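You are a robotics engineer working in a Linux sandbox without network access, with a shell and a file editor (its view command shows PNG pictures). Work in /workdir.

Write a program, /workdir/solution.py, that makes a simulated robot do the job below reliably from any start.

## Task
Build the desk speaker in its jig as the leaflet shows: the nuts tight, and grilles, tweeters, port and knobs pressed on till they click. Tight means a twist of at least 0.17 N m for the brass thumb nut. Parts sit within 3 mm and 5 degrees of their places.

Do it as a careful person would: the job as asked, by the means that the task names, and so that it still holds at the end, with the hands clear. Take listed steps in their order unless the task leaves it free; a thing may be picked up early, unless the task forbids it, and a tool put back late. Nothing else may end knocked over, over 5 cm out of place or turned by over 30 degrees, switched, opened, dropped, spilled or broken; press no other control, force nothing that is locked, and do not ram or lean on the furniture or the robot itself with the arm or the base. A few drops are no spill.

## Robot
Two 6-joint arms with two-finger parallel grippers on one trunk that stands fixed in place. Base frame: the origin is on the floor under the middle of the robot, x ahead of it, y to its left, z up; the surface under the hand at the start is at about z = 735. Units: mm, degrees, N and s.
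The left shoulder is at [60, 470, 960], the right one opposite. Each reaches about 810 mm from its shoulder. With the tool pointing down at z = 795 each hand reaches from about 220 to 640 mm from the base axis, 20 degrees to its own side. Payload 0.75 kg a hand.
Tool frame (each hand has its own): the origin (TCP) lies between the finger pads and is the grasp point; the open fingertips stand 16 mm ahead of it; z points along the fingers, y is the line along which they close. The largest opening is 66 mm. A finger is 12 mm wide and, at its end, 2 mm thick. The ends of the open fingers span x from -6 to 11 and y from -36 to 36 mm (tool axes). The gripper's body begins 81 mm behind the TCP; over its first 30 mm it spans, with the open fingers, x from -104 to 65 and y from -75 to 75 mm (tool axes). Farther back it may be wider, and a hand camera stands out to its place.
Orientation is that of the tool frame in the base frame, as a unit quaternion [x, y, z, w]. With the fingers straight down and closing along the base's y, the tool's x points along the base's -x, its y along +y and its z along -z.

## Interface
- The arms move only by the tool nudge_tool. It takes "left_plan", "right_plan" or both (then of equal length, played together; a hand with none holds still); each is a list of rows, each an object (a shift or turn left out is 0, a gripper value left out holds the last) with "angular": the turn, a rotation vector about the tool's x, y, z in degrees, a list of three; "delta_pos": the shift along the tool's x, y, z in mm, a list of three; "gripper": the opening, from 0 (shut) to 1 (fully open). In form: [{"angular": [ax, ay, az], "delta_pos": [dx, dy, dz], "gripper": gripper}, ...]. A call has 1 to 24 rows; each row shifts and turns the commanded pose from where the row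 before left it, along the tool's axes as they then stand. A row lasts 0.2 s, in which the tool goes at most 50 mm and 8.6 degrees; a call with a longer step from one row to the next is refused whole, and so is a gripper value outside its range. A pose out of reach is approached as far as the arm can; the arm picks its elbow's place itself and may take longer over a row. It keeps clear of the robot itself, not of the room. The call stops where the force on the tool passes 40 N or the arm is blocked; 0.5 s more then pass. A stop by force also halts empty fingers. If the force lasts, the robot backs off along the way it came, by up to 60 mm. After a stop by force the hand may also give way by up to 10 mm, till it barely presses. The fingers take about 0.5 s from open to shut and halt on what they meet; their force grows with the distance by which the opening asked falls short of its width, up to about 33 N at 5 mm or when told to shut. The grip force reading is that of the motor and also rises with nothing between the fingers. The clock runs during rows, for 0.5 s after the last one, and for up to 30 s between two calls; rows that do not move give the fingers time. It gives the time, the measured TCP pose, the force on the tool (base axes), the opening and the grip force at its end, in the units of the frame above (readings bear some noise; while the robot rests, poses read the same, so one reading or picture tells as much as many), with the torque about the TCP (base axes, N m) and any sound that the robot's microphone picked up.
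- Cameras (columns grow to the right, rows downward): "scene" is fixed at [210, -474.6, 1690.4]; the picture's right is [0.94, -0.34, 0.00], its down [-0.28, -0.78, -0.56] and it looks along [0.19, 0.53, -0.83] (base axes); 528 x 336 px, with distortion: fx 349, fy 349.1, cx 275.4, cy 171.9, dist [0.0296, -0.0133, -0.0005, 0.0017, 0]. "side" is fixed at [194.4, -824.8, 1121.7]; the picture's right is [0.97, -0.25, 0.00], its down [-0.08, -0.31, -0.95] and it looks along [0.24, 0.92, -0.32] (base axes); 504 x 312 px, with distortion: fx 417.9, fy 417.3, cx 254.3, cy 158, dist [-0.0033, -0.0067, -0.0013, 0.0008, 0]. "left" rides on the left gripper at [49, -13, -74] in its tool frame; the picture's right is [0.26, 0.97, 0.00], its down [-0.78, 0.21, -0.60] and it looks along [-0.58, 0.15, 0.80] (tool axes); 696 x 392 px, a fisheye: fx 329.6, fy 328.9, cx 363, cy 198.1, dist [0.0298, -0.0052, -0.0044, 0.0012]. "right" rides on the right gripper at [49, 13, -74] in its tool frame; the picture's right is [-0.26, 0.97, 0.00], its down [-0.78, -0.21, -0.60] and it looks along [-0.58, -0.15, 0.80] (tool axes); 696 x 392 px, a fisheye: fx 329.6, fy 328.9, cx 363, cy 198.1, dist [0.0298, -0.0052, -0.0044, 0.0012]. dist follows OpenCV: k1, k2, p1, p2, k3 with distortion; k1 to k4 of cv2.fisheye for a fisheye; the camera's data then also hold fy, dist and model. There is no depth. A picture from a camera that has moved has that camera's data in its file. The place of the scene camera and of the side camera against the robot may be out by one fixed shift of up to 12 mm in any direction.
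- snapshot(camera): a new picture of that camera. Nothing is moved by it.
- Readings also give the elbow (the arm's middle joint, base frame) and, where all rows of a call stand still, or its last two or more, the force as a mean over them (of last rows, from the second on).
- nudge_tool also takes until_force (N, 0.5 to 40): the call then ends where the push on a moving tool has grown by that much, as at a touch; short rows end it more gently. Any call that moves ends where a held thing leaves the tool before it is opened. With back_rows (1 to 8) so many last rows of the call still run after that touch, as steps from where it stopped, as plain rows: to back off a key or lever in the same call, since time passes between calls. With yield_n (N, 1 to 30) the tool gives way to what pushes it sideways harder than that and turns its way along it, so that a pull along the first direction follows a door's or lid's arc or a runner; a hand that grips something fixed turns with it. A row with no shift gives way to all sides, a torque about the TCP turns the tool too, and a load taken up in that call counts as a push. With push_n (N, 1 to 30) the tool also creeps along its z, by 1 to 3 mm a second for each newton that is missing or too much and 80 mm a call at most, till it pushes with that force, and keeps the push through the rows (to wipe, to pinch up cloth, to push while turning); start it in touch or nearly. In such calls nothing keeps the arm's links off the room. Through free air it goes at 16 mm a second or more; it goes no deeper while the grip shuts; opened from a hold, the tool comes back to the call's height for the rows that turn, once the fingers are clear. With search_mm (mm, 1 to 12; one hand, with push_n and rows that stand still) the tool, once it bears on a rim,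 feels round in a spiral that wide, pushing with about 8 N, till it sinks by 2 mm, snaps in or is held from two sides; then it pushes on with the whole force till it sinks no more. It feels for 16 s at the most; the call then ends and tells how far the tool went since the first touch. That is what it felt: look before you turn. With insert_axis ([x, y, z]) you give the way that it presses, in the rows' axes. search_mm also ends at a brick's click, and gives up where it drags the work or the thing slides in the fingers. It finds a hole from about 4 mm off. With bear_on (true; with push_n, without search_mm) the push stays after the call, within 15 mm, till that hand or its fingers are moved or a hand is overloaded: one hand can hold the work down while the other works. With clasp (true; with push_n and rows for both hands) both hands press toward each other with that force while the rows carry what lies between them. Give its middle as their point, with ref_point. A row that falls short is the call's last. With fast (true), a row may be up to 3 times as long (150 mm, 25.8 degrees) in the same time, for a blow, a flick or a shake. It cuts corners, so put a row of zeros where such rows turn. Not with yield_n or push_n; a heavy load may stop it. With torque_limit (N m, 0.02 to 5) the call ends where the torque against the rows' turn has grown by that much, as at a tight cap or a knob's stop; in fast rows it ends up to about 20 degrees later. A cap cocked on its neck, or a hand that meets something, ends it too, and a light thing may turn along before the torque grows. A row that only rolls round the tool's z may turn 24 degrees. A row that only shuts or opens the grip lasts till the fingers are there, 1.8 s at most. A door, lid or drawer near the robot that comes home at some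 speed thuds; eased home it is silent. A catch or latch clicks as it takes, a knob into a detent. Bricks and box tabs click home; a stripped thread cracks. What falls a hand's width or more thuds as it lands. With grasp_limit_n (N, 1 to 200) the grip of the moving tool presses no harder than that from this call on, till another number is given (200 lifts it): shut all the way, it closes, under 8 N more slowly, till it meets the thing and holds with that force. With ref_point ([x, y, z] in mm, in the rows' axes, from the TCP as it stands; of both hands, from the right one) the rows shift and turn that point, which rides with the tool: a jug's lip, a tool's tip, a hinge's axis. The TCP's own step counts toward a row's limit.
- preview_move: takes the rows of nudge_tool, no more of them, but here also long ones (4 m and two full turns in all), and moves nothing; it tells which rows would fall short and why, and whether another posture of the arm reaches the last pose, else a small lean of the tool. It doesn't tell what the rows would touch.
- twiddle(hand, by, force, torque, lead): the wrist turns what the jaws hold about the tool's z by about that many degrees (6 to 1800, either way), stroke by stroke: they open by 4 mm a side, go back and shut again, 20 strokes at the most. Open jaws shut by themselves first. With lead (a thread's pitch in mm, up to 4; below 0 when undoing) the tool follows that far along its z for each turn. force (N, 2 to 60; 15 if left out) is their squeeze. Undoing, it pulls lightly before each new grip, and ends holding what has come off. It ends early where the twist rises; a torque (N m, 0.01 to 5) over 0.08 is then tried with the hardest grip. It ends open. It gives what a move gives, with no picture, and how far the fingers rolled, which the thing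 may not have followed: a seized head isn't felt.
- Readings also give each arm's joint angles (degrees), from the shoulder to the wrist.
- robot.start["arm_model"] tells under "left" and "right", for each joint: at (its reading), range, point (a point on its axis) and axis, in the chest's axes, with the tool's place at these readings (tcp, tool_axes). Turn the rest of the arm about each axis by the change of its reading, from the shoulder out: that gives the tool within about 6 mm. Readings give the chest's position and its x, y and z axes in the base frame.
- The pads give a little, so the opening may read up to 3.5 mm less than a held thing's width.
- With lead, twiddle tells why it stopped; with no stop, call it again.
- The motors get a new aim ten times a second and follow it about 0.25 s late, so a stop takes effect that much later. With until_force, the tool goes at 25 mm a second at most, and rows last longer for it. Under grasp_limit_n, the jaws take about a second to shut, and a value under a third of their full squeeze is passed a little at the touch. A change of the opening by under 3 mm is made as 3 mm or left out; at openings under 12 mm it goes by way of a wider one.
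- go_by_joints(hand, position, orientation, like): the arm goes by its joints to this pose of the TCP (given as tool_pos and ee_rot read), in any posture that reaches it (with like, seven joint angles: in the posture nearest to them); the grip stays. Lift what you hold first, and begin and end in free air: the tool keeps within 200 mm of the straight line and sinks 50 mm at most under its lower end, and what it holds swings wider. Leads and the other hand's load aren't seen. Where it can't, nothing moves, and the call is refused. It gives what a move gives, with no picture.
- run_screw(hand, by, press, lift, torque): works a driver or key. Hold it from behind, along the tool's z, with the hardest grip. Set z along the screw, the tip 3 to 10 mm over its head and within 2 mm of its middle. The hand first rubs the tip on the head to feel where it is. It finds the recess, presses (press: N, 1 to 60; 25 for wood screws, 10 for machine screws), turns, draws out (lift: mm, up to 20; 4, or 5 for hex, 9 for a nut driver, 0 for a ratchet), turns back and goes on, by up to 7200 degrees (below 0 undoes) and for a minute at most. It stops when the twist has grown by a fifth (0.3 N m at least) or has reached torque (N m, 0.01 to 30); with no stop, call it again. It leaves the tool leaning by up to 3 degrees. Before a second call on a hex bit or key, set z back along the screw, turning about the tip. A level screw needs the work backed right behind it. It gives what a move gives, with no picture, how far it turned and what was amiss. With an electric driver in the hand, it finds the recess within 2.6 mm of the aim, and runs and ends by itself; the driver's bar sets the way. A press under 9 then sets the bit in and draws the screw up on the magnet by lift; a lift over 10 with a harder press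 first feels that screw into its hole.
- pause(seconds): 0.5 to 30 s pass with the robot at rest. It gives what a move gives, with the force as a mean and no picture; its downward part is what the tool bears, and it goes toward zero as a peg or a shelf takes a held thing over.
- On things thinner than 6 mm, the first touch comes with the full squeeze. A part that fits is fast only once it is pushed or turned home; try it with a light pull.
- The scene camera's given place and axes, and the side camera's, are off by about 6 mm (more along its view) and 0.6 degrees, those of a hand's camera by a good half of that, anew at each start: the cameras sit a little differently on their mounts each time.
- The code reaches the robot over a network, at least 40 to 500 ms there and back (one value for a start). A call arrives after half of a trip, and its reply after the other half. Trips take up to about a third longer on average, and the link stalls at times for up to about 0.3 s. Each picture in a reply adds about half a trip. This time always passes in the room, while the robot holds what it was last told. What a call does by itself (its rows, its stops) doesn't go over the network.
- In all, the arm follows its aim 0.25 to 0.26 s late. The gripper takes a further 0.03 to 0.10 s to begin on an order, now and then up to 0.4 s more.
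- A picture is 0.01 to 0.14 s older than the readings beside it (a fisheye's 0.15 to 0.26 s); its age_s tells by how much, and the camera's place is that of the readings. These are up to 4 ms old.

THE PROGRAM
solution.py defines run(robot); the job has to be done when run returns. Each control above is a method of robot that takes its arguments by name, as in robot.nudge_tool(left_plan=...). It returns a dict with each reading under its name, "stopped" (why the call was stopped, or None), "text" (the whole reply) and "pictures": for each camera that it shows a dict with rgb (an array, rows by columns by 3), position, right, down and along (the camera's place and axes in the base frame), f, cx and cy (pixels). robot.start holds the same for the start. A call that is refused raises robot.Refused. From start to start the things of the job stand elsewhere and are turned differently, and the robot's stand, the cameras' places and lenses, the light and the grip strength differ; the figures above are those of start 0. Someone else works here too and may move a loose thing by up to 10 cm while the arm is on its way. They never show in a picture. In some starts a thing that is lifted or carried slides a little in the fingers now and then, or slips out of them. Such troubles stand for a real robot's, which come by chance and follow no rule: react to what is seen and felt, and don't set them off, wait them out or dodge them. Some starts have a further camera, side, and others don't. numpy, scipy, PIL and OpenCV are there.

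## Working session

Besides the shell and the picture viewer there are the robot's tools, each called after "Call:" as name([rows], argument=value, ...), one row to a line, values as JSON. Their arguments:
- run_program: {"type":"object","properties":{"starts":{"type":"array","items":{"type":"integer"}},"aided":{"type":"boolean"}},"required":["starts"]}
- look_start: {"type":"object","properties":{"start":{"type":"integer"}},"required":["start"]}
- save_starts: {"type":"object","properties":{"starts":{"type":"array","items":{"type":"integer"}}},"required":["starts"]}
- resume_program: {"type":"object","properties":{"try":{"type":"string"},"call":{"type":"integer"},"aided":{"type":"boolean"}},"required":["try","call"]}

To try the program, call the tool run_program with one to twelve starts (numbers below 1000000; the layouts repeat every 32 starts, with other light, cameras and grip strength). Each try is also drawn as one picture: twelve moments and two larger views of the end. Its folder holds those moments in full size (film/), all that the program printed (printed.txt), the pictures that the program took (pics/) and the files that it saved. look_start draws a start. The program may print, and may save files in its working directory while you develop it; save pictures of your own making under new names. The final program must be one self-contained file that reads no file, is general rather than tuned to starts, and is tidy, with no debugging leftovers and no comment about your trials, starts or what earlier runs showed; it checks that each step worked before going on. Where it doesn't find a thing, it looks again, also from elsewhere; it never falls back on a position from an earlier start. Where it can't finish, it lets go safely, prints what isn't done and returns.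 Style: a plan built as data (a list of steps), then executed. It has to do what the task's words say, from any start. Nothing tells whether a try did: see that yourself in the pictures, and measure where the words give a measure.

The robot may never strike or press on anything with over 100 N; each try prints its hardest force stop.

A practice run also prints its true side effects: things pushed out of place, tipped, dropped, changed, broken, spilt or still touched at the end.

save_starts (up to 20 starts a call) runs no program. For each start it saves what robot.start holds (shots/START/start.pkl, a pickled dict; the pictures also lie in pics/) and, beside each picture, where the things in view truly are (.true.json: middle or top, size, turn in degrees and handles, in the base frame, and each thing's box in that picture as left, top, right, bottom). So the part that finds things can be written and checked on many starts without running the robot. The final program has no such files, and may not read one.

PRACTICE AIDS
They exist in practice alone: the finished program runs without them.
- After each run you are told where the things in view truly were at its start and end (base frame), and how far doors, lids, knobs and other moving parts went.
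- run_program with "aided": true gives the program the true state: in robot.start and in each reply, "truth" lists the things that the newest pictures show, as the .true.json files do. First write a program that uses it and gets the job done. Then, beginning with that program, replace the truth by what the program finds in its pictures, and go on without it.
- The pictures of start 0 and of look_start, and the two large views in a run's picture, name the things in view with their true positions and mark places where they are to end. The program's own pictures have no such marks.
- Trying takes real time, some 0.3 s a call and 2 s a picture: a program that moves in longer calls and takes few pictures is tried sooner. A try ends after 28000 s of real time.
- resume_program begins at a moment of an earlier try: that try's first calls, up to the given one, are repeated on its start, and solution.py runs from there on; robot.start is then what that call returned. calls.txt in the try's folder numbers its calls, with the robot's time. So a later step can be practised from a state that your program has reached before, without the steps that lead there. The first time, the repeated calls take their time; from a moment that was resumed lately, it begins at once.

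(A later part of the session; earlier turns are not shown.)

```bash
cd /workdir/src; cat j_move* k_hand*
```

```text
# ---------------------------------------------------------------------------------------------
# Getting about, and looking
# ---------------------------------------------------------------------------------------------

LOOK_BACK = 58.0
# How a part may sit otherwise in the grip, as twists in tool axes: as it was taken and after a slide, by its crispness.
GRIP_LEEWAYS = {True: ([1.2, 0.5, 1.2, 0.8, 1.0, 0.8], [4.0, 0.8, 5.0, 2.0, 9.0, 2.0]),
                False: ([3.0, 0.5, 1.2, 0.4, 1.0, 0.4], [4.0, 0.6, 4.0, 0.4, 9.0, 0.4])}
SLIDES = [(0, 0, 0, 0, 0, 0), (0, 0, 4, 0, 0, 0), (4, 0, 0, 0, 0, 0), (-4, 0, 0, 0, 0, 0), (0, 0, 0, 0, 7, 0), (0, 0, 0, 0, -7, 0)]
SWING_LEEWAY = [0.6, 0.4, 0.6, 0.4, 8.0, 0.4]
# How a part may sit otherwise in its seat, as twists in the base's axes.
SEAT_LEEWAYS = {DIVIDER: [1, 0.5, 6, 0.4, 3, 0.4], PAD: [3, 3, 0.7, 0.3, 0.3, 3]}


def covariance(T, leeway):
    """A leeway that is given in a pose's axes, as a covariance in the base's."""
    axes = np.kron(np.eye(2), T[:3, :3])
    return axes @ np.diag(np.square(leeway)) @ axes.T


def station(side, x, y, z, yaw=0.0, pitch=0.0):
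    """A pose of the left hand, or its mirror image for the right one."""
    return pose((x, MIRROR[side] * y, z), pointing(MIRROR[side] * yaw, pitch))


def parking(side):
    return station(side, 330, 430, 1000)


def vantage(side, point, height, turn):
    """A pose from which a hand's camera looks down on a point of the table, clear of the robot's body."""
    bearing = np.degrees(np.arctan2(*(point[:2] - SHOULDER[side][:2])[::-1])) + turn
    x, y = point[:2] - 0.4 * height * rot_z(bearing)[:2, 0]
    return pose((max(x, TRUNK_FRONT + 100), y, TABLE + height), pointing(bearing, -5))


def overlook(part, hold):
    """A pose behind the grasp from which the whole of the part shows between the open fingers, a divider's face too."""
    kind = part.kind
    along = apply(inv(hold.G), kind.shape.rigid_edges[:, :3])[:, 0]
    back = np.clip(max(along.mean() + 10, along.max() - 22), 0, 55)
    aside = -40 * MIRROR[hold.side] * (kind is DIVIDER)
    return part.T @ hold.G @ pose((back, aside, hold.grip.point[2] - kind.height - LOOK_BACK))


class Scout:
    """Moves the hands over the bench and keeps track of where things are."""

    def __init__(self, robot):
        self.arms = Arms(robot)
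        self.calibration = self.arms.calibration
        self.bench = Bench(self.calibration)
        self.hold = None

    def travel(self, side, goal, part=None, opening=None, rest=3):
        """Takes a hand, with the part that it may hold, over everything on the way to a pose."""
        arms, relief = self.arms, self.bench.relief(part)
        other = SIDES[1 - SIDES.index(side)]
        if distance(arms.tool(other), parking(other)) > 40 and distance(goal, parking(side)) > 1:
            self.travel(other, parking(other), rest=0)
        points = hand_points(side, arms.width(side) if opening is None else max(opening, arms.width(side)))
        droop = np.zeros(len(points))
        if part:
            load = apply(inv(self.hold.G), part.kind.shape.rigid_edges[:, :3])
            points, droop = np.vstack([points, load]), np.r_[droop, 4 + 0.12 * np.linalg.norm(load - PINCH, axis=1)]
        start = arms.tool(side)
        samples = [arms.path(side, start, goal)(s) for s in np.linspace(0, 1, 30)]
        wanting = [relief.depths(apply(T, points) - droop[:, None] * UP)[-1] + 14 for T in samples]
        level = max([T[2, 3] + more for T, more in zip(samples, wanting) if more > 0], default=0)
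        if level > start[2, 3] + 2:
            arms.rise(side, level - start[2, 3], 20)
        arms.anchor(side)
        start, above = arms.tool(side), lifted(goal, max(0, level - goal[2, 3]))
        path, last = arms.path(side, start, above), level < goal[2, 3] + 2
        allowed = [relief.overreach(apply(T, points)) for T in (start, above)]

        def clear_of_stands(s):
            excess = relief.overreach(apply(path(s), points)) - np.interp(s, (0, 1), allowed)
            return shifted(path(s), np.array([-max(excess, 0), 0, 0]))

        if not (arms.follow(side, clear_of_stands, TRAVEL, opening, rest * last)
                and (last or arms.go(side, goal, 20, rest=rest))):
            raise Trouble(f"the {side} arm was stopped on its way")

    def survey(self):
        """Finds the cameras' mounts, the cabinet and the kit's parts."""
        arms, bench, pictures = self.arms, self.bench, {side: [] for side in SIDES}
        for side in SIDES:
            arms.anchor(side)
        for left, right, wanted in ((290, 290, True), (480, 100, True), (290, 290, False), (100, 480, True)):
            arms.go_both({"left": station("left", 350, left, 1035, 0, -14),
                          "right": station("right", 350, right, 1035, 0, -14)}, rest=3)
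            for side in SIDES * wanted:
                pictures[side].append(arms.snapshot(side))
        for side in SIDES:
            self.calibration.mount[side] = find_mount([arms.robot.start["pictures"][side], *pictures[side]], arms.given[side])
        views = [arms.look(side, picture) for side in SIDES for picture in pictures[side]]
        if not bench.find_cabinet(views):
            raise Trouble("the cabinet is not in sight")
        for side in SIDES:
            x, y = bench.cabinet[:2, 3] * (1, MIRROR[side])
            self.travel(side, station(side, x + 30, y + 215, 985, -80))
            views.append(arms.look(side))
        bench.calibrate(views)
        bench.find_parts(views)
        trace("calibration", self.calibration.x)
        trace("lacking", [kind.name for kind in bench.lacking()])

    def look_for(self, kind, near=None):
        """Looks for a part of a kind about a place, and then all over the bench."""
        grid = [self.bench.cabinet[:3, 3] + (x, y, 0) for x in (-150, 50) for y in range(-440, 441, 220)]
        if near is not None:
            grid = [near, near] + sorted(grid, key=lambda point: np.linalg.norm(point - near))
        for count, point in enumerate(grid):
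            side = min(SIDES, key=lambda side: np.linalg.norm(point - SHOULDER[side]))
            self.arms.rise(side, max(0, TABLE + 130 - self.arms.tool(side)[2, 3]), 20)
            self.travel(side, vantage(side, point, 170, 35 * MIRROR[side] * (count % 2)), opening=FULL_OPENING)
            view = self.arms.look(side)
            part = self.bench.find_stray(view, kind, point)
            trace("look for", kind.name, point, bool(part), part and part.T[:3, 3])
            trace_fit("stray", view, self.bench.others()[-1:] * bool(part))
            if part:
                return part
        raise Trouble(f"no {kind.name} is to be seen")

    def sight(self, view, part, radius, leeway):
        """Finds a standing part near where it was. Tells whether the picture shows it there."""
        kind, others, T = part.kind, self.bench.things(part) + self.bench.fixtures, part.T
        leeway = [leeway, leeway, 2.5, 0.5, 0.5, 0.01 if kind.round else leeway]
        fit = view.search(kind.shape, T, leeway, apply(T, kind.middle), radius, others)
        score = quality(view, kind, fit, others) if fit.count else 0.0
        trace("sight", kind.name, fit.share, fit.count, score, twist_between(T, fit.T, T[:3, 3]))
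        trace_fit("sight", view, [(kind.shape, fit.T)], others)
        if score < 0.38:
            return False
        ray = apply(fit.T, kind.level * UP) - view.eye
        higher = (fit.T - T)[2, 3]
        part.T = shifted(fit.T, ray / ray[2] * (0.6 * kind.crisp * np.clip(higher, -4, 4) - higher))
        return True

    def see_held(self, view, part):
        """Finds how the part sits in the fingers."""
        hold, kind = self.hold, part.kind
        shape = pad_shape(self.arms.width(hold.side) + 0.75) if kind is PAD else kind.shape
        T, pads = view.tool @ inv(hold.G), apply(view.tool, PINCH)
        axes = np.kron(np.eye(2), view.tool[:3, :3])
        tight, loose = (covariance(view.tool, leeway) for leeway in GRIP_LEEWAYS[kind.crisp])
        best = max(Fit(T, share=0.3), view.fit(shape, T, tight, pads, (), (8, 5, 3, 2)), key=lambda fit: fit.share)
        slid = max((view.fit(shape, twisted(T, axes @ twist, pads), loose, pads, (), (12, 8, 5, 3, 2), T) for twist in SLIDES),
                   key=lambda fit: fit.share)
        trace("held", kind.name, best.share, best.count, axes.T @ twist_between(T, best.T, pads),
              slid.share, axes.T @ twist_between(T, slid.T, pads))
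        best = slid if slid.share > best.share + 0.12 else best
        trace_fit("held", view, [(shape, best.T)])
        hold.G, part.T = inv(best.T) @ view.tool, best.T

    def see_swing(self, view, part, cabinet):
        """Finds how far a part that is part way into the cabinet has swung about the fingers' pads."""
        shape, others = part.kind.shape, [(self.bench.host, cabinet)]
        T, pads = view.tool @ inv(self.hold.G), apply(view.tool, PINCH)
        leeway = covariance(view.tool, SWING_LEEWAY)
        best = max((view.fit(shape, turned(T, rot(angle * view.tool[:3, 1]), pads), leeway, pads, others, (8, 5, 3, 2), T)
                    for angle in range(-12, 13, 3)), key=lambda fit: fit.share)
        trace("swing", best.share, best.count, twist_between(T, best.T, pads))
        trace_fit("swing", view, [(shape, best.T)], others)
        self.hold.G, part.T = inv(best.T) @ view.tool, best.T

    def see_host(self, view, *without):
        """Finds the cabinet in a picture. Gives the fit, or None."""
        shape, T, others = self.bench.host, self.bench.cabinet, self.bench.others(*without)
        fit = view.search(shape, T, [3, 3, 2.5, 0.7, 0.7, 1.0], apply(view.tool, TIP), 20, others)
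        trace("host", fit.share, fit.count, twist_between(T, fit.T, apply(view.tool, TIP)))
        trace_fit("host", view, [(shape, fit.T)] + [
            pair for pair in others if np.linalg.norm(pair[1][:3, 3] - apply(view.tool, TIP)) < 90], others)
        return fit if fit.share > 0.35 and fit.count > 20 else None

    def see_seated(self, view, part, seat):
        """Finds a part about a pose in the cabinet's axes. Gives that pose and the part's as they show, or None."""
        kind, believed = part.kind, self.bench.cabinet
        host = kind is not BAFFLE and self.see_host(view, part)
        cabinet = host.T if host else believed
        others = [(shape, cabinet @ inv(believed) @ T) for shape, T in self.bench.things(part)]
        T = cabinet @ seat
        middle = apply(T, kind.middle)
        leeway = np.array(SEAT_LEEWAYS.get(kind, [3, 3, 4, 3, 3, 0.01 if kind.round else 3]))
        fit = view.fit(kind.shape, T, leeway, middle, others, (8, 5, 3, 2))
        if kind is DIVIDER:
            wedged = [view.fit(kind.shape, twisted(T, np.array([0, 0, height, 0, tilt, 0]), middle), leeway,
                               middle + height * UP, others, (12, 8, 5, 3, 2))
                      for height in range(6, 55, 6) for tilt in (0, -5, 5)]
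            best = max((fit, *wedged), key=lambda fit: fit.share * fit.count * ((fit.T - T)[2, 3] > -4))
            fit = best if best.share > fit.share + 0.08 or (fit.T - T)[2, 3] < -4 else fit
        elif fit.share < 0.6:
            wider = view.search(kind.shape, T, leeway * (2, 2, 1, 1, 1, 2), middle, 30, others)
            fit = wider if wider.share > fit.share + 0.1 else fit
        score = quality(view, kind, fit, others) if fit.count else 0.0
        trace("seated", kind.name, fit.share, fit.count, score, twist_between(T, fit.T, middle))
        trace_fit("seated", view, [(kind.shape, fit.T)], others)
        if score < 0.2:
            return None
        part.T = believed @ inv(cabinet) @ fit.T
        return T, fit.T



# ---------------------------------------------------------------------------------------------
# Taking a part, and feeling it into its seat
# ---------------------------------------------------------------------------------------------

CAUGHT = 2.4  # a part that stays this far above where it was sent has caught on something
SCRUB_FORCE, SCRUB_DRAG = 2.6, 2.0
WALL_FORCE = 0.35
LONGEST_DESCENT = 24.0  # of the open fingers, before it is checked that nothing is in their way
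PRESSED_IN = 1.8  # by this much the readings take a hand to be too low after it has pressed
LANES = (0, 1.5, 0, -1.5, -3, -1, 1, 3, 1, -2)


class Handler(Scout):
    @property
    def held(self):
        """The pose of the held part."""
        return self.arms.tool(self.hold.side) @ inv(self.hold.G)

    @property
    def foot(self):
        """The middle of the held part's underside, in tool axes."""
        return inv(self.hold.G)[:3, 3]

    def height_over(self, T):
        return (self.held - T)[2, 3]

    def felt(self, target):
        """The target, shifted level to under the held part."""
        return shifted(target, (self.held - target)[:3, 3] * (1, 1, 0))

    def carry(self, T, speed, rest=2):
        self.arms.go(self.hold.side, T @ self.hold.G, speed, rest=rest)

    def settle(self, T):
        """Brings the held part over a pose more closely than one move does."""
        aim = T
        for _ in range(4):
            self.carry(aim, CREEP)
            miss = (T - self.held)[:3, 3] * (1, 1, 0)
            trace("settle", twist_between(T, self.held, T[:3, 3]))
            if np.linalg.norm(miss) < 0.6:
                return
            aim = shifted(aim, 0.4 * miss)

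    def grasp(self, part, hold, goal):
        """Brings the open fingers down to a pose and shuts them on the part. Tells whether they hold it."""
        arms, kind, side, width = self.arms, part.kind, hold.side, hold.grip.width
        clear = (arms.tool(side) - goal)[2, 3]
        for height in np.linspace(clear, 0, int(clear / LONGEST_DESCENT) + 2)[1:]:
            arms.go(side, lifted(goal, height), 2 * CREEP, rest=2)
            miss = (inv(lifted(goal, height)) @ arms.tool(side))[:3, 3]
            trace("down", miss)
            if miss[2] < (-6 if height else -4):
                arms.rise(side, clear - height + 7)
                return False
        arms.play(Motion(arms, side).grip(0), grasp_limit_n=kind.squeeze)
        trace("shut", arms.width(side), arms.reply[side + "_grip_force"], (inv(goal) @ arms.tool(side))[:3, 3])
        if not 0.6 * width < arms.width(side) < width + 3:
            self.open_and_rise(side, max(width, arms.width(side)) + RELEASE_SLACK, clear + 7)
            return False
        self.hold, hold.G = hold, hold.G @ pose(miss * (1, 0, 1))
        arms.load[side], arms.gripped[side] = (kind.weight, apply(inv(hold.G), kind.middle)), arms.width(side)
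        return True

    def pick(self, part, leg):
        arms, hold, kind, side = self.arms, leg.hold, part.kind, leg.hold.side
        part.T = part.T @ leg.first_turn
        self.travel(side, overlook(part, hold), opening=FULL_OPENING)
        if not self.sight(arms.look(side), part, 30, 6.0):
            raise Lost("it is not where it was")
        above = lifted(part.T @ hold.G, kind.height - hold.grip.point[2] + 8)
        arms.go(side, above, GENTLE, opening=hold.grip.width + PICK_SLACK, rest=3)
        if kind.round and not self.sight(arms.look(side), part, 10, 2.0):
            raise Lost("it is not where it was")
        if not self.grasp(part, hold, part.T @ hold.G):
            self.bench.awkward.append(part.T @ hold.G)
            raise Lost("the fingers did not get hold of it")
        hold.G, hold.planned = leg.last_turn @ hold.G, leg.last_turn @ hold.planned
        arms.rise(side, 25)

    def open_and_rise(self, side, opening, height):
        """Eases off whatever the hand bears, opens it and lifts it clear."""
        arms = self.arms
        arms.unload(side)
        here = arms.tool(side)
        motion = Motion(arms, side).to(here).rest(1).grip(opening)
        arms.play(motion.through(sum(paced(arms.path(side, here, lifted(here, height)), GENTLE), [])))

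    def let_go(self, part):
        hold, part.T, self.hold = self.hold, self.held, None
        top = max(part.T[2, 3] + part.kind.height, self.bench.relief(part).top_under(part.T[:3, 3]))
        self.open_and_rise(hold.side, hold.grip.width + RELEASE_SLACK,
                           top + 10 - apply(self.arms.tool(hold.side), TIP)[2])

    def feed(self, target, floor, free=()):
        """Lowers the held part by steps to a height over a pose, with long ones through the free heights.

        Tells whether it got there without catching."""
        while True:
            height = self.height_over(target)
            stride = min(14, height - free[0]) if free and free[0] + 4.5 < height < free[1] else 4.5
            height = max(floor, height - stride)
            self.carry(lifted(target, height), max(CREEP, stride / 2))
            trace("feed", height, twist_between(target, self.held, target[:3, 3]))
            if self.height_over(target) > height + CAUGHT:
                return False
            if height == floor:
                return True

    def scrub(self, target, radius, lanes=LANES):
        """Rubs the held part about on what it has caught on. Tells whether it sank.

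        The arm is stiff only toward its shoulder, so the strokes go that way while their lane drifts aside."""
        side, caught = self.hold.side, self.height_over(target)
        self.arms.play(Motion(self.arms, side).to(lifted(target, caught) @ self.hold.G, -SCRUB_FORCE * UP, self.foot).rest(2))
        trace("lean", twist_between(target, self.held, target[:3, 3]))
        if self.height_over(target) < caught - 2:
            return True
        out = unit((target[:3, 3] - SHOULDER[side]) * (1, 1, 0))
        aside = np.cross(UP, out)
        lane, bias = (self.held - target)[:3, 3] @ aside, 0.0
        for count, goal in enumerate(lanes):
            motion = Motion(self.arms, side)
            turn = upright(0, 0, 0, np.degrees(1.2 / radius) * np.sin(2.4 * count) if radius else 0)
            for row in range(9):
                way = (-1) ** (count + row // 3)
                swing = way * (2 * (row % 3) - 1) / 3 * (1.6 + 0.12 * count)
                T = shifted(target, swing * out + (bias + lane + (goal - lane) * (row + 1) / 9) * aside + caught * UP)
                motion.to(T @ turn @ self.hold.G, way * SCRUB_DRAG * out - SCRUB_FORCE * UP, self.foot)
            self.arms.play(motion)
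            offset = (self.held - target)[:3, 3]
            trace("scrub", goal, offset @ aside, offset @ out, offset[2], twist_between(target, self.held, target[:3, 3])[3:])
            if offset[2] < caught - 2:
                return True
            lane, bias = goal, np.clip(bias + 0.6 * (goal - offset @ aside), -4, 4)
        return False

    def work_down(self, kind, target, floor, enough, free=()):
        """Feeds the held part down, scrubbing where it catches above the height that is enough.

        Gives the pose that it then is over, or None where it doesn't go on."""
        for _ in range(6):
            if self.feed(target, floor, free) or self.height_over(target) <= enough:
                return target
            if not self.scrub(target, 0 if kind.round else kind.radius, () if kind is DIVIDER else LANES):
                break
            target = self.felt(target)
        return None

    def line_up(self, part, step):
        """Brings the held part to just over its first touch. Gives the pose that it is to be let go at, as seen."""
        seen = None
        for _ in range(4):
            view = self.arms.look(self.hold.side)
            self.see_held(view, part)
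            fit = self.see_host(view)
            if fit and (seen is None or fit.count > seen.count / 2):
                seen = fit
            if seen is None:
                raise Trouble("the cabinet does not show")
            ready = lifted(seen.T @ step.release @ step.slant.pose(), step.entry + 6)
            miss = twist_between(self.held, ready, ready[:3, 3])
            trace("line up", miss)
            if np.linalg.norm(miss[:2]) < 3 and -8 < miss[2] < 2.5 and np.linalg.norm(miss[3:]) < 2.0:
                break
            self.carry(ready, GENTLE, rest=3)
        return seen.T @ step.release

    def dip(self, part, step, target):
        """Puts the part's lowest corner in, brings that up to the walls, and rights the part about it.

        Gives the seat's pose as felt, or None where the corner doesn't go in."""
        slant, depth = step.slant, step.entry - step.slant.depth
        if slant is SQUARE:
            return target
        if self.work_down(part.kind, target @ slant.pose(), depth, depth + CAUGHT) is None:
            return None
        off_wall = unit(target[:3, :3] @ slant.shift)
        aside = np.cross(UP, off_wall)
        target = shifted(target, apply(self.held - target @ slant.pose(), slant.corner) @ aside * aside)
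        trace("corner in", twist_between(target @ slant.pose(), self.held, apply(target, slant.corner) + depth * UP))
        poses = [lifted(target @ slant.pose(*shares), depth) @ self.hold.G for shares in slant.righting]
        self.arms.play(Motion(self.arms, self.hold.side).through(poses, -WALL_FORCE * off_wall, self.foot).rest(2))
        trace("dipped", twist_between(target, self.held, target[:3, 3] + depth * UP))
        return self.felt(target)

    def insert(self, part, step):
        """Works the held part down into its seat, with a new look for each try. Gives the seat's pose."""
        for _ in range(3):
            aimed = self.line_up(part, step)
            target = self.dip(part, step, aimed)
            if target is not None:
                target = self.work_down(part.kind, target, -2.0, min(6.5, 0.55 * step.entry), (8, step.entry - 7))
            if target is not None:
                return target
            self.back_out(aimed, step)
        raise Trouble("it does not go in")

    def back_out(self, target, step):
        self.arms.rise(self.hold.side, step.entry + 12 - self.height_over(target), 2 * CREEP, rest=3)

    def square(self, part):
        """Levels a divider in the grip, and feels how far it stands out, by pressing its edge on the cabinet's end wall."""
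        hold, side = self.hold, self.hold.side
        hold.G = turned(hold.G, hold.planned[:3, :3] @ hold.G[:3, :3].T, apply(hold.G, PINCH))
        wall = self.bench.cabinet @ pose((0, MIRROR[side] * END_WALL, RIM))
        self.travel(side, lifted(wall, 18) @ hold.G, part)
        self.feed(wall, -16.0, (6, 30))
        self.arms.press(side, (9,), PINCH)
        trace("squared", twist_between(wall, self.held, wall[:3, 3]))
        if abs(self.height_over(wall)) < 18:
            hold.G = lifted(hold.G, self.height_over(wall) + PRESSED_IN)
        self.arms.rise(side, 20)
```

```bash
cd /workdir/src; cat l_work* m_run*; cat ../tmp/devtail.py
```

```text
# ---------------------------------------------------------------------------------------------
# Fixing the parts
# ---------------------------------------------------------------------------------------------

GRIP_PRESSES, TIP_PRESSES = (11, 17), (14, 22, 28, 33)
RUNNING_PINCH = 2.2  # by this much the opening falls short of a nut while it runs freely
THREAD_LEAD = 0.85
BEARING_TWIST, LEAST_TWIST, TIGHT_TWIST = 0.1, 0.23, 0.31
SLOT_AIMS = (0, 2, -2, 4, -4)
FAR_END_LOW = pose(R=rot_y(1))  # pushed near its other end, a divider can't jam that way round
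PAD_TOP, PAD_SLACKS = 22.5, (1.6, 1.7, 1.9, 2.2, 2.5)
MOST_TRIES = 9


def sits(kind, seat, T, slack, most_turn=5.0):
    """Whether a part at T counts as in its seat, as far as one picture can tell."""
    twist = twist_between(seat, T, apply(seat, kind.middle))
    aside, turn, tilt = (np.linalg.norm(twist[axes]) for axes in ([0, 1], [3, 4, 5], [3, 4]))
    return aside < slack and abs(twist[2]) < 3.7 and turn < most_turn and np.radians(tilt) * kind.radius < 5


class Builder(Handler):
    def set_down(self, part, step):
        self.see_held(self.arms.look(self.hold.side), part)
        target = self.bench.cabinet @ step.seat
        self.feed(target, -3.5, (4, 40))
        self.let_go(part)
        part.T = upright(*part.T[:2, 3], target[2, 3], yaw_of(part.T))

    def check(self, part, step, hold):
        """Looks at a part that has been let go. Gives its seat's pose and its own as they show."""
        part.T, hold.G = self.bench.cabinet @ step.seat, hold.planned
        self.travel(hold.side, overlook(part, hold), opening=FULL_OPENING)
        seen = self.see_seated(self.arms.look(hold.side), part, step.seat)
        if seen is None:
            raise Lost("it is not in its seat")
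        return seen

    def leave(self, part, step):
        """Lets the part go, and makes sure that it sits in its seat."""
        hold = self.hold
        self.let_go(part)
        if not sits(part.kind, *self.check(part, step, hold), step.slack):
            raise Trouble("it sits askew")

    def lay_in(self, part, step):
        self.insert(part, step)
        self.leave(part, step)

    def bed_down(self, part, step):
        """Lays a pad in. Nothing guides it, so it is shifted by its top till it lies true."""
        hold, lean = self.hold, step.release[:3, :3]
        self.settle(self.insert(part, step))
        self.let_go(part)
        for slack in PAD_SLACKS:
            seat, T = self.check(part, step, hold)
            if sits(PAD, seat, T, slack, 3.5):
                return
            hold.G = lifted(hold.planned, PAD_TOP - hold.grip.point[2])
            goal = turned(T @ hold.G, lean, apply(T @ hold.G, TIP))
            self.arms.go(hold.side, lifted(goal, 14), GENTLE, opening=hold.grip.width + RELEASE_SLACK + 0.5, rest=2)
            if self.grasp(part, hold, goal):
                self.arms.rise(hold.side, 4.5, CREEP)
                self.settle(seat @ pose((0, 0, 4.5), lean))
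                self.let_go(part)
        raise Trouble("it sits askew")

    def enter_slots(self, part, step, aimed):
        """Gets a divider's ends into their slots, the near one first. Gives how many are in, and the seat's pose."""
        target = self.dip(part, step, aimed)
        if target is None:
            return 0, aimed
        if not self.feed(target, step.entry - 17):
            return 1, target
        self.see_swing(self.arms.look(self.hold.side), part, target @ inv(step.seat))
        far_end = apply(inv(target) @ self.held, -step.slant.corner)
        trace("far end", far_end)
        return 1 + (far_end[2] < step.entry - 9), target

    def slide_in(self, part, step):
        """Slides a divider down its slots. It is levelled anew after a slide or a catch, and aimed otherwise."""
        hold, catches = self.hold, [0, 0]
        for _ in range(MOST_TRIES):
            known, aimed = hold.G, self.line_up(part, step)
            slide = twist_between(known, hold.G, apply(known, PINCH))
            if abs(slide[2]) < 3.5 and abs(slide[4]) < 2.5:
                near, far = (SLOT_AIMS[count % len(SLOT_AIMS)] for count in catches)
                aim = turned(pose((0, near, 0)), rot_z(np.degrees(far / part.kind.size[0])), step.slant.corner)
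                ends, target = self.enter_slots(part, step, aimed @ aim)
                if ends == 2:
                    self.work_down(part.kind, target @ FAR_END_LOW, -2.0, 8, (8, step.entry - 22))
                    trace("slide from", self.height_over(target))
                    return self.leave(part, step)
                catches[ends] += 1
                trace("catches", catches)
                self.back_out(aimed, step)
            self.square(part)
            self.travel(hold.side, step.approach(self.bench.cabinet) @ hold.G, part)
        raise Trouble("it does not go in")

    def click_in(self, part, step):
        """Pushes the part home in the grip, or else with the fingertips on its rim."""
        arms, side = self.arms, self.hold.side
        snaps = arms.snaps
        self.insert(part, step)
        R = arms.tool(side)[:3, :3]
        corner = TIP + np.array([TIP_HALF_WIDTH * np.clip(-R[2, 0] / 0.1, -1, 1), 0, 0])
        top = pose(apply(self.held, part.kind.level * UP) - R @ corner, R)
        snapped = arms.snaps > snaps or arms.press(side, GRIP_PRESSES, self.foot)
        self.let_go(part)
        if snapped:
            return
        trace("unsnapped", arms.play(Motion(arms, side).rest(2)), self.see_seated(arms.look(side), part, step.seat))
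        for _ in range(2):
            arms.go(side, lifted(top, 5), GENTLE, opening=part.kind.rim, rest=1)
            arms.go(side, lifted(top, -2.5), CREEP, rest=1)
            trace("on top", twist_between(top, arms.tool(side), apply(top, corner)), arms.width(side))
            snapped = arms.press(side, TIP_PRESSES, corner)
            arms.rise(side, 15)
            arms.anchor(side)
            if snapped:
                return
        raise Trouble("it does not click")

    def swing(self, motion, T, start, end, force=NO_FORCE):
        """Adds the rows that turn the hand clockwise about a nut at T, from one angle to another."""
        def path(s):
            return T @ upright(0, 0, 0, -start - s * (end - start)) @ self.hold.G
        speed = 22 - 0.2 * abs(self.hold.pitch)
        return motion.through(sum(paced(path, TRAVEL, speed), []), force, self.foot)

    def start_thread(self, part, step):
        """Turns the nut on its stud till it stands a light pull. Gives its seat's pose."""
        arms, side, stroke = self.arms, self.hold.side, self.hold.stroke
        for _ in range(3):
            target = self.line_up(part, step)
            self.feed(target, 0)
            self.scrub(target, 0, LANES[:1])
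            height = self.height_over(target)
            arms.play(self.swing(Motion(arms, side, True), lifted(target, height), 0, stroke, -SCRUB_FORCE * UP).rest(2))
            trace("first stroke", stroke, twist_between(target, self.held, target[:3, 3]), arms.twist(side))
            before = self.held
            self.carry(lifted(before, 7), CREEP)
            trace("pulled", self.height_over(before))
            if self.height_over(before) < 3.5:
                self.carry(before, CREEP)
                return self.felt(target)
            self.back_out(target, step)
            arms.play(self.swing(Motion(arms, side, True), lifted(target, step.entry + 14), stroke, 0).rest(3))
        raise Trouble("its thread does not catch")

    def regrip(self, T, angle):
        """Opens the fingers and turns them back round the nut, by way of the free air after a stop."""
        arms, side, opening = self.arms, self.hold.side, self.hold.grip.width + PICK_SLACK
        if not arms.anchored[side]:
            arms.play(Motion(arms, side).grip(opening))
            arms.rise(side, 20)
            arms.anchor(side)
            self.carry(lifted(T, 20), TRAVEL)
            self.carry(T, 2 * CREEP, rest=3)
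        else:
            arms.play(self.swing(Motion(arms, side, True).grip(opening), T, angle, 0).rest(2))

    def tighten(self, T, idle):
        """Turns the nut on by small steps in the hardest grip, as long as it may be bearing.

        idle: the twist that the wrist reads on a free nut. Gives the angle, and the most twist beyond that."""
        arms, side, stroke = self.arms, self.hold.side, self.hold.stroke
        arms.play(Motion(arms, side).grip(0))
        angle, twist, most = 0.0, 0.0, 0.0
        while arms.anchored[side] and most < TIGHT_TWIST and angle < (stroke if most > BEARING_TWIST else min(50, stroke)):
            angle += 4 if twist > BEARING_TWIST else 10
            if arms.play(Motion(arms, side).to(T @ upright(0, 0, 0, -angle) @ self.hold.G).rest(1)):
                twist = arms.twist(side) - idle
            most = max(most, twist)
            trace("tighten", angle, arms.twist(side) - idle, twist_between(T, self.held, T[:3, 3]), arms.width(side))
        return angle, most

    def screw_on(self, part, step):
        """Runs the nut down stroke by stroke in a light grip. Near the end each stroke begins by tightening.

        Where the fingers slip before the full twist, the least one will do once three strokes have reached it."""
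        arms, hold, side, stroke = self.arms, self.hold, self.hold.side, self.hold.stroke
        seat, angle, idle, twists = self.start_thread(part, step), stroke, [], []
        height, hold.G = self.height_over(seat), hold.planned
        arms.unload(side)
        for count in range(5000 // stroke):
            self.regrip(lifted(seat, height), angle)
            if count % (450 // stroke) == 0:
                seen = self.see_seated(arms.look(side), part, lifted(step.seat, height))
                height = np.clip(height + (0.7 * (seen[1] - seen[0])[2, 3] if seen else 0), 0, step.entry)
            T, angle, twist = lifted(seat, height), 0, 0
            if len(idle) > 2 and (height < 2 or count * stroke > 2600):
                angle, twist = self.tighten(T, np.median(idle))
            twists.append(twist)
            if twist >= TIGHT_TWIST or np.sum(np.array(twists) >= LEAST_TWIST) >= 3:
                return self.let_go(part)
            if angle < stroke and arms.anchored[side]:
                motion = Motion(arms, side, True).grip(hold.grip.width - RUNNING_PINCH)
                if arms.play(self.swing(motion, T, angle, stroke).rest(2)):
                    idle.append(arms.twist(side))
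                angle = stroke
                trace("stroke", height, arms.twist(side), twist_between(seat, self.held, seat[:3, 3]), arms.width(side))
            height = max(0, height - THREAD_LEAD * stroke / 360)
        self.let_go(part)
        raise Trouble("it does not get tight")

    def choose(self, step, parts):
        """The part that suits a step best, and its first carry."""
        seat = self.bench.cabinet @ step.seat
        part, leg = min(((part, Planner(self.bench, part).first_leg(step)) for part in parts),
                        key=lambda pair: pair[1].cost + distance(pair[0].T, seat) / 300)
        if leg.hold is None:
            raise Trouble(f"the {step.kind.name} is out of reach")
        trace("LEG", step.kind.name, leg.cost, leg.step.finish, leg.hold.side, leg.hold.pitch, leg.hold.stroke, part.T[:3, 3],
              yaw_and_tilt(part.T @ leg.first_turn @ leg.hold.G)[0], (self.bench.cabinet @ leg.step.seat)[:3, 3],
              yaw_and_tilt(self.bench.cabinet @ leg.step.release @ leg.last_turn @ leg.hold.G)[0])
        return part, leg

    def put_back(self, part, T):
        """Takes the held part back to where it was picked up."""
        self.travel(self.hold.side, lifted(T, 25) @ self.hold.G, part)
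        self.see_held(self.arms.look(self.hold.side), part)
        self.work_down(part.kind, T, -3.5, 6)
        self.let_go(part)
        part.T = T

    def put_down(self):
        """Lowers what a hand may still hold till it rests, and lets it go there."""
        if self.hold:
            self.feed(shifted(self.held, -self.height_over(upright(0, 0, TABLE)) * UP), -3.5)
            hold, self.hold = self.hold, None
            self.open_and_rise(hold.side, hold.grip.width + RELEASE_SLACK, 40)

    def attempt(self, part, leg):
        """One carry. A part that doesn't go in is put back."""
        self.pick(part, leg)
        source = part.T @ inv(leg.last_turn)
        try:
            self.travel(leg.hold.side, leg.step.approach(self.bench.cabinet) @ leg.hold.G, part)
            getattr(self, leg.step.finish)(part, leg.step)
        except Lost:
            raise
        except Trouble:
            if self.hold:
                self.bench.awkward.append(self.bench.cabinet @ leg.step.release @ leg.hold.planned)
                self.put_back(part, source)
            raise

    def recover(self, part):
        """Finds a part again that is no longer where it was thought to be."""
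        near = (self.held if self.hold else part.T)[:3, 3]
        if self.hold and self.arms.gripped[self.hold.side]:
            with suppress(Lost):
                self.put_down()
        self.hold = None
        self.bench.parts.remove(part)
        return self.look_for(part.kind, near)

    def fit(self, step):
        """Does one step of the plan, trying again with the same part where something goes wrong."""
        parts, self.bench.awkward = self.bench.loose(step.kind) or [self.look_for(step.kind)], []
        for _ in range(MOST_TRIES):
            part, leg = self.choose(step, parts)
            parts = [part]
            try:
                self.attempt(part, leg)
                if leg.step is step:
                    return self.bench.mark_fitted(part, step.seat)
            except Trouble as trouble:
                trace("LOST" if isinstance(trouble, Lost) else "TROUBLE", step.kind.name, trouble)
                if isinstance(trouble, Lost) or self.hold:
                    parts = [self.recover(part)]
        raise Trouble(f"the {step.kind.name} could not be fitted")

    def withdraw(self):
        """Takes both hands clear."""
        with suppress(Trouble):
            self.put_down()
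        for side in SIDES:
            with suppress(Trouble):
                self.travel(side, parking(side), rest=0)


# ---------------------------------------------------------------------------------------------
# The plan, in the leaflet's order
# ---------------------------------------------------------------------------------------------

# The fingers have room beside the battery only while they lean away from the near wall.
LEANING = Slant((18.5, 0, 0), (0, 15, 0), (-0.7, 0, 0))
# A pad is let fall the last bit, from a hand that leans away from the divider.
PAD_RELEASES = {s: Slant((0, 0, 0), (-4 * s, 0, 0), (0, 0, 12)) for s in SIGNS}
TO_THE_WALL = [(1, 0.5), (1, 0), (1, -0.2), (0.85, -0.2), (0.7, -0.3)]
BATTERY_CORNER = Slant((18.5, 33, 0), (-4, 0, 0), (-2, -3, 0), 5,
                       TO_THE_WALL + [(0.55, -0.4), (0.4, -0.5), (0.2, -0.5), (0, -0.5)])
# A divider's far end swings to and fro as it comes down, to find its slot.
DIVIDER_CORNER = Slant((-60.4, 0, 0), (0, -8, 0), (2.5, 0, 0), 11,
                       TO_THE_WALL + [(0.6 - 0.6 * row / 16, -0.6, 2 * np.sin(row * np.pi / 4)) for row in range(17)])

PLAN = [
    Step(BATTERY, (-26, 0, FLOOR), 7.5, "lay_in", release=LEANING, slant=BATTERY_CORNER, hover=(0, 0, 28)),
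    Step(AMPLIFIER, (31, 0, FLOOR), 9.0, "lay_in", hover=(-3, 0, 28)),
    Step(DIVIDER, (0, -42, FLOOR), 61.0, "slide_in", slant=DIVIDER_CORNER, stop=(0, 42, FLOOR)),
    Step(DIVIDER, (0, 42, FLOOR), 61.0, "slide_in", slant=DIVIDER_CORNER),
    *[Step(PAD, (0, s * 84.5, FLOOR), 49.0, "bed_down", release=PAD_RELEASES[s]) for s in (-1, 1)],
    Step(BAFFLE, (0, 0, RIM), 20.0, "lay_in", hover=(36, 0, 9), slack=8),
    *[Step(NUT, (x, y, FACE), 8.3, "screw_on", hover=(0, 0, 22)) for x, y in STUDS],
    *[Step(DRIVER, (-18, y, FACE - 21), 21.0, "lay_in") for y in (78, -78)],
    *[Step(GRILLE, (-18, y, FACE), 9.0, "click_in") for y in (78, -78)],
    Step(PORT, (-26, 0, FACE - 35.4), 35.4, "click_in"),
    *[Step(TWEETER, (38, y, FACE - 10.5), 10.5, "click_in") for y in (78, -78)],
    *[Step(KNOB, (39, y, FACE + 1), 10.0, "click_in") for y in (16, -16)],
]


def run(robot):
    builder, left = Builder(robot), list(PLAN)
    try:
        builder.survey()
        while left:
            builder.fit(left[0])
            left.pop(0)
    except Trouble as trouble:
        print(f"Stopped: {trouble}. Not fitted: {', '.join(step.kind.name for step in left)}.")
    builder.withdraw()


# ---- development only ----
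import pickle as _pickle, traceback as _traceback, time as _time
np.set_printoptions(suppress=True, precision=2, linewidth=250)
_LOG, _STATE = [], {"calls": 0, "time": 0.0, "file": None}


def _short(x):
    if isinstance(x, (float, np.floating)): return "%.2f" % x
    if isinstance(x, np.ndarray): return "[" + " ".join("%.1f" % v if abs(v) >= 10 else "%.2f" % v for v in x.ravel()) + "]"
    if isinstance(x, tuple): return "(" + " ".join(map(_short, x)) + ")"
    return str(x)


def trace(*a):
    if _STATE["file"] is None: _STATE["file"] = open("trace.txt", "w")
    print("%d %.0fs" % (_STATE["calls"], _STATE["time"]), *map(_short, a), file=_STATE["file"], flush=True)


def trace_fit(tag, view, things, others=()):
    im = (255 * (np.clip(view.image, 0, 255) / 255.) ** .8 * np.where(view.free, 1, .8)[..., None]).astype(np.uint8)[..., ::-1]
    z = cv2.warpAffine(im, np.array([[2, 0, 0], [0, 2, 0]], float), (1392, 784), flags=cv2.INTER_CUBIC)
    for sh, T in things:
        rows, st = sh.seen(view, T, [o for o in others if o[1] is not T], most=5000)
        if not len(rows): continue
        px, n = view.normals(apply(T, rows[:, :3]), rows[:, 3:6] @ T[:3, :3].T); off, m = view.edge_offsets(px, n, st, 2)
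        for p, o, k in zip(px, off, m):
            cv2.circle(z, tuple(np.rint(p * 32).astype(int)), 18, (0, 255, 0) if abs(o) < 1 and k > .02 else (255, 0, 255), -1, cv2.LINE_AA, 4)
    cv2.imwrite("o%04d_%s.jpg" % (_STATE["calls"], tag), z, [cv2.IMWRITE_JPEG_QUALITY, 85])
    _LOG.append(dict(fit=tag, call=_STATE["calls"], side=view.side, q=view.q, cam=view.T, tool=view.tool, poses=[T for _, T in things]))


class _Proxy:
    def __init__(self, robot):
        self._robot, self.start, self.Refused = robot, robot.start, robot.Refused
        _LOG.append(dict(start=self._slim(robot.start)))

    @staticmethod
    def _slim(r):
        r = dict(r)
        if r.get("pictures"): r["pictures"] = {c: {k: v for k, v in p.items() if k != "rgb"} for c, p in r["pictures"].items()}
        return r

    def __getattr__(self, name):
        def call(**kw):
            _STATE["calls"] += 1
            if _STATE["time"] > _STATE.get("limit", 4000): raise RuntimeError("time limit")
            try: r = getattr(self._robot, name)(**kw)
            except self.Refused as e:
                trace("REFUSED", name, str(e)[:200]); _LOG.append(dict(name=name, kw=kw, refused=str(e))); raise
            _STATE["time"] = r.get("time", _STATE["time"])
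            _LOG.append(dict(name=name, kw=kw, reply=self._slim(r)))
            odd = [l for l in r["text"].split("\n") if l and not (l.startswith(("left_", "right_", "chest", "time", "stops so far")) or "joints allow" in l)]
            if name != "snapshot" and (odd or r.get("stopped")): trace("SAID", name, r.get("stopped"), " | ".join(odd)[:420])
            return r
        return call


def _variant_short():
    _STATE["limit"] = 900


def _variant_shallow():
    DIVIDER.grips = DIVIDER.grips[1:]


def _run(robot):
    builder = Builder(robot)
    builder.survey()
    for step in PLAN:
        try:
            builder.fit(step)
        except Trouble as trouble:
            print(trouble); trace("FAILED", step.kind.name, trouble)
            with suppress(Trouble): builder.put_down()
    builder.withdraw()


def run(robot):
    global PLAN
    key = tuple(round(v) for v in robot.start["left_tool_pos"])
    near = [k for k in _STEPS if np.abs(np.subtract(k, key)).max() < 3] or [k for k in _STEPS if k == (0, 0, 0)]
    if near:
        PLAN = [PLAN[i] for i in _STEPS[near[0]][0]]
        for name in _STEPS[near[0]][1]: globals()['_variant_' + name]()
    began = _time.time()
    try: _run(_Proxy(robot))
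    except Exception: print(_traceback.format_exc()[-900:])
    finally:
        print("robot %.0f s, real %.0f s, %d calls" % (_STATE["time"], _time.time() - began, _STATE["calls"]))
        _pickle.dump(_LOG, open("log.pkl", "wb"))
```

```bash
cd /workdir/tmp; cat ct.py cs.sh; ls ../runs | tail -15; W=2500 ./cs.sh 015 "pad" 26 24
```

```text
"""ct.py run_start [from [to]] : compact trace"""
import sys,re
r=sys.argv[1]; a=int(sys.argv[2]) if len(sys.argv)>2 else 0; b=int(sys.argv[3]) if len(sys.argv)>3 else 10**9
out=[];cur=''
def nums(s): return [float(x) for x in re.findall(r'-?\d+\.?\d*',s)]
def f(v): return ' '.join(('%.1f'%x).replace('-0.0','0').replace('0.0','0') if abs(x)<.05 else ('%.1f'%x if abs(x)<100 else '%.0f'%x) for x in v)
for l in open(f'/workdir/runs/{r}/trace.txt'):
    m=re.match(r'(\d+) (\d+)s (.*)',l)
    if not m: continue
    c,t,s=int(m[1]),m[2],m[3]
    if not a<=c<=b: continue
    w=s.split()[0]; n=nums(s)
    if w in('places','kind','calibrate','calibration','mount','cabinet','host','down','lean') or 'go_by_j' in s and w=='SAID': continue
    if w=='feed': cur+=' f%.0f/%.0f'%(n[0],n[3]); continue
    if w=='scrub': cur+=' s%.0f'%n[3]; continue
    if w=='held':
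        big=max(map(abs,n[2:8]))>2 or (n[8]>n[0]+.12)
        if big: cur+=' held(%.2f %s)'%((n[8],f(n[9:])) if n[8]>n[0]+.12 else (n[0],f(n[2:8])))
        continue
    if w=='line': cur+=' L'; continue
    if w=='shut': cur+=' shut%.1f'%n[0]; continue
    if w=='sight': cur+=' sight(q%.2f %s)'%(n[2],f(n[3:6]+n[8:])); continue
    if w=='dipped': cur+=' dip(%s)'%f(n[:3]); continue
    if w=='press': cur+=' p%.0f/%.1f'%(n[0],n[3]); continue
    if w=='stroke': cur+=' st(%.1f %.2f)'%(n[0],n[1]); continue
    if w=='tighten': cur+=' t%.0f/%.2f'%(n[0],n[1]); continue
    if w=='seated': cur+=' seat(q%.2f %s)'%(n[2],f(n[3:])); continue
    if w=='CHECK': continue
    s=re.sub(r'(-?\d+\.\d)\d',r'\1',s)
    if w=='LEG': out.append(cur); cur='%d %ss %s'%(c,t,s[4:150])
    else: cur+=' |%d %s|'%(c,s[:150])
out.append(cur); print('\n'.join(x for x in out if x))
#!/bin/bash
# cs.sh run kindregex starts...
r=$1; k=$2; shift; shift
for s in "$@"; do echo "== $s"; python ct.py ${r}_start$s | grep -E "^[0-9]+ [0-9]+s ($k)" | sed -E 's/\|[0-9]+ corner in[^|]*\|//g; s/ \[[-0-9. ]*\] (-?[0-9.]+) \[[-0-9. ]*\] (-?[0-9.]+) / y\1>\2 /; s/\|[0-9]+ far end \[[-0-9.]* [-0-9.]* ([-0-9.]*)\]\|/far\1/g; s/\|[0-9]+ swing ([0-9.]*) ([0-9]*) \[[-0-9.]* [-0-9.]* [-0-9.]* [-0-9.]* ([-0-9.]*) [-0-9.]*\]\|/sw(\1 \2 \3)/g; s/\|[0-9]+ squared \[[-0-9.]* [-0-9.]* ([-0-9.]*)[^|]*\|/SQ\1/g; s/\|[0-9]+ settle \[([-0-9.]* [-0-9.]* [-0-9.]*)[^|]*\|/se(\1)/g' | cut -c1-${W:-1100}; done
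014_start27
014_start5
014_start7
015_start10
015_start12
015_start16
015_start18
015_start19
015_start21
015_start24
015_start25
015_start26
015_start27
015_start4
015_start7
== 26
136 298s pad 9.6 set_down left 0 0 y1.3>-90.0 sight(q0.94 -3.1 2.9 0.1 -0.1) shut39.4 held(0.96 -0.2 0 -3.3 0.4 -0.9 0.7) f4/2 f-3/-1 f-4/-2
150 331s pad 4.5 bed_down right 16 0 y90.0>-0.9 sight(q0.74 -3.3 -1.8 -0.4 0.8) shut0.0 |158 LOST pad the fingers did not get hold of it| |162 look for pad [337.5 36.7 735.0] True [428.5 4.2 736.4]|
162 363s pad 60.0 bed_down right 16 0 y84.5>-0.9 sight(q0.72 -1.9 -1.8 -2.5 0.6) |167 SAID nudge_tool stopped in row 7 (right hand): the force on the tool passed its limit at 41 N (the readings are from after the stop); the commanded po| |168 SAID nudge_tool stopped in row 6 (right hand): the force on the tool passed its limit at 40 N (the readings are from after the stop); the commanded po| |169 LOST pad the fingers did not get hold of it| |174 look for pad [426.2 0.3 736.4] True [428.6 4.3 735.8]|
174 391s pad 62.7 bed_down right -10 0 y-95.4>179.2 sight(q0.93 -2.4 1.9 -1.2 0.4) |180 LOST pad the fingers did not get hold of it| |184 look for pad [426.3 6.4 735.8] True [429.0 4.5 735.5]|
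184 417s pad 63.4 bed_down right 8 0 y84.6>-0.7 sight(q0.77 -2.6 -1.8 -1.2 0.4) |190 LOST pad the fingers did not get hold of it| |195 look for pad [426.2 2.0 735.5] True [428.7 4.2 735.6]|
195 444s pad 66.7 bed_down right -10 0 y-95.3>179.2 sight(q0.92 -2.6 1.9 -1.0 0.3) |201 LOST pad the fingers did not get hold of it| |205 look for pad [426.2 6.3 735.6] True [428.6 4.6 735.8]|
205 472s pad 67.2 bed_down right 16 0 y84.6>-0.9 sight(q0.74 -2.4 -2.0 -2.3 0.6) |210 SAID nudge_tool stopped in row 7 (right hand): the force on the tool passed its limit at 48 N (the readings are from after the stop); the commanded po| |211 SAID nudge_tool stopped in row 6 (right hand): the force on the tool passed its limit at 40 N (the readings are from after the stop); the commanded po| |212 LOST pad the fingers did not get hold of it| |217 look for pad [425.9 0.6 735.8] True [429.0 4.4 735.7]|
217 502s pad 68.4 set_down left 20 0 y-95.3>-0.0 sight(q0.89 0.9 -0.6 -1.3 -0.1) shut48.3 |224 LOST pad the fingers did not get hold of it| |227 look for pad [430.0 5.1 735.7] True [433.1 -0.0 735.9]|
227 529s pad 70.4 bed_down right 8 0 y85.3>-0.7 sight(q0.74 -2.5 -1.9 -1.7 0.5) |231 SAID nudge_tool stopped in row 9 (right hand): the force on the tool passed its limit at 40 N (the readings are from after the stop); the commanded po| |233 LOST pad the fingers did not get hold of it| |237 look for pad [430.4 -2.9 735.9] True [429.4 -1.5 736.1]| |237 FAILED pad the pad could not be fitted|
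237 553s pad 2.5 bed_down left 8 0 y-0.4>-0.1 sight(q0.89 0.9 0.7 -0.2 0.2) shut40.2 held(0.76 -1.9 0 -2.3 0.2 -1.4 0.4) L L L f53/44 f39/42 f25/16 f8/12 s-1 f-2/3 se(3.9 -1.4 1.0) se(1.2 0.6 -3.6) se(0.7 1.0 -4.5) se(-0.4 0.6 -3.2) seat(q0.48 0.6 1.0 0.2 -0.1 -0.2 0.8)
== 24
169 335s pad 8.7 bed_down left 20 0 y-31.1>-1.2 sight(q0.82 -0.3 1.7 -0.4 -0.1) shut40.3 held(0.68 -1.4 0.4 2.8 -0.3 0 0) L L f50/50 f46/51 f41/42 f38/39 f25/24 f10/10 f6/6 f2/1 f-2/-0 se(0.5 0.1 0.5) se(0.4 0.7 2.0) se(0.5 0.2 1.8) se(-0.1 0.8 0.9) seat(q0.97 -4.2 -0.3 -0.3 -0.1 0 0.3) seat(q0.97 -4.1 -0.3 -0.3 0 0 0.4) |208 SAID nudge_tool stopped in row 5 (left hand): the force on the tool passed its limit at 52 N (the readings are from after the stop); the commanded pos| seat(q0.97 -4.1 -0.5 -0.3 -0.1 0 0.3) |215 SAID nudge_tool stopped in row 6 (left hand): the force on the tool passed its limit at 45 N (the readings are from after the stop); the commanded pos| seat(q0.97 -4.0 -0.5 -0.3 -0.1 0 0.5) |222 SAID nudge_tool stopped in row 6 (left hand): the force on the tool passed its limit at 42 N (the readings are from after the stop); the commanded pos| seat(q0.98 -4.0 -0.5 -0.3 0 0 0.5) |229 SAID nudge_tool stopped in row 5 (left hand): the force on the tool passed its limit at 46 N (the readings are from after the stop); the commanded pos| |231 TROUBLE pad it sits askew|
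231 440s pad 43.3 bed_down left 20 0 y-0.0>-1.2 sight(q0.94 0.4 -1.6 0 0.3) |236 SAID nudge_tool stopped in row 6 (left hand): the force on the tool passed its limit at 45 N (the readings are from after the stop); the commanded pos| |237 SAID nudge_tool stopped in row 5 (left hand): the force on the tool passed its limit at 40 N (the readings are from after the stop); the commanded pos| |238 LOST pad the fingers did not get hold of it| |242 look for pad [526.3 38.7 742.8] True [525.7 38.6 743.6]|
242 455s pad 44.8 bed_down left -20 0 y-179.7>178.7 sight(q0.94 -0.4 0.9 -0.1 -0.1) |248 LOST pad the fingers did not get hold of it| |252 look for pad [525.3 39.5 743.6] True [525.9 38.8 743.3]|
252 478s pad 46.1 bed_down left 20 0 y0.3>-1.2 sight(q0.94 -0.3 0.1 -0.1 -0.3) |258 LOST pad the fingers did not get hold of it| |261 look for pad [525.6 38.9 743.3] True [525.7 38.9 743.3]|
261 495s pad 52.9 bed_down left -20 0 y-179.5>178.7 sight(q0.95 -0.4 1.3 -0.2 -0.2) |267 LOST pad the fingers did not get hold of it| |271 look for pad [525.3 40.2 743.3] True [525.8 39.4 743.2]|
271 519s pad 53.9 bed_down left 20 0 y0.5>-1.2 sight(q0.97 0 -0.1 0 -0.3) |277 LOST pad the fingers did not get hold of it| |280 look for pad [525.8 39.3 743.2] True [525.9 39.4 743.2]|
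280 536s pad 60.7 bed_down left -20 0 y-179.5>178.7 sight(q0.95 -0.6 0.9 -0.1 -0.1) |286 LOST pad the fingers did not get hold of it| |290 look for pad [525.4 40.4 743.2] True [525.8 39.8 743.6]|
290 560s pad 60.8 bed_down left 28 0 y0.4>-1.5 sight(q0.55 -0.6 0 -0.2 0) |296 LOST pad the fingers did not get hold of it| |299 look for pad [525.0 39.7 743.6] True [525.3 40.8 743.8]|
299 578s pad 71.2 bed_down left 20 0 y0.2>-1.2 sight(q0.94 -0.4 -0.2 -0.1 0) |305 LOST pad the fingers did not get hold of it| |308 look for pad [524.8 40.6 743.8] True [527.0 39.9 743.2]| |308 FAILED pad the pad could not be fitted|
308 595s pad 1.7 bed_down left 0 0 y2.2>-0.5 sight(q0.91 0.1 -0.3 0.1 -0.1) shut40.3 held(0.76 -0.6 0 0 0.1 -7.1 0) L L f52/49 f44/42 f28/28 f14/13 f8/8 f3/1 f-2/-4 se(0.8 -0.4 1.4) se(-0.1 0.3 -0.0) seat(q0.70 -0.1 0.9 0.2 -0.1 -0.3 -1.3)
```

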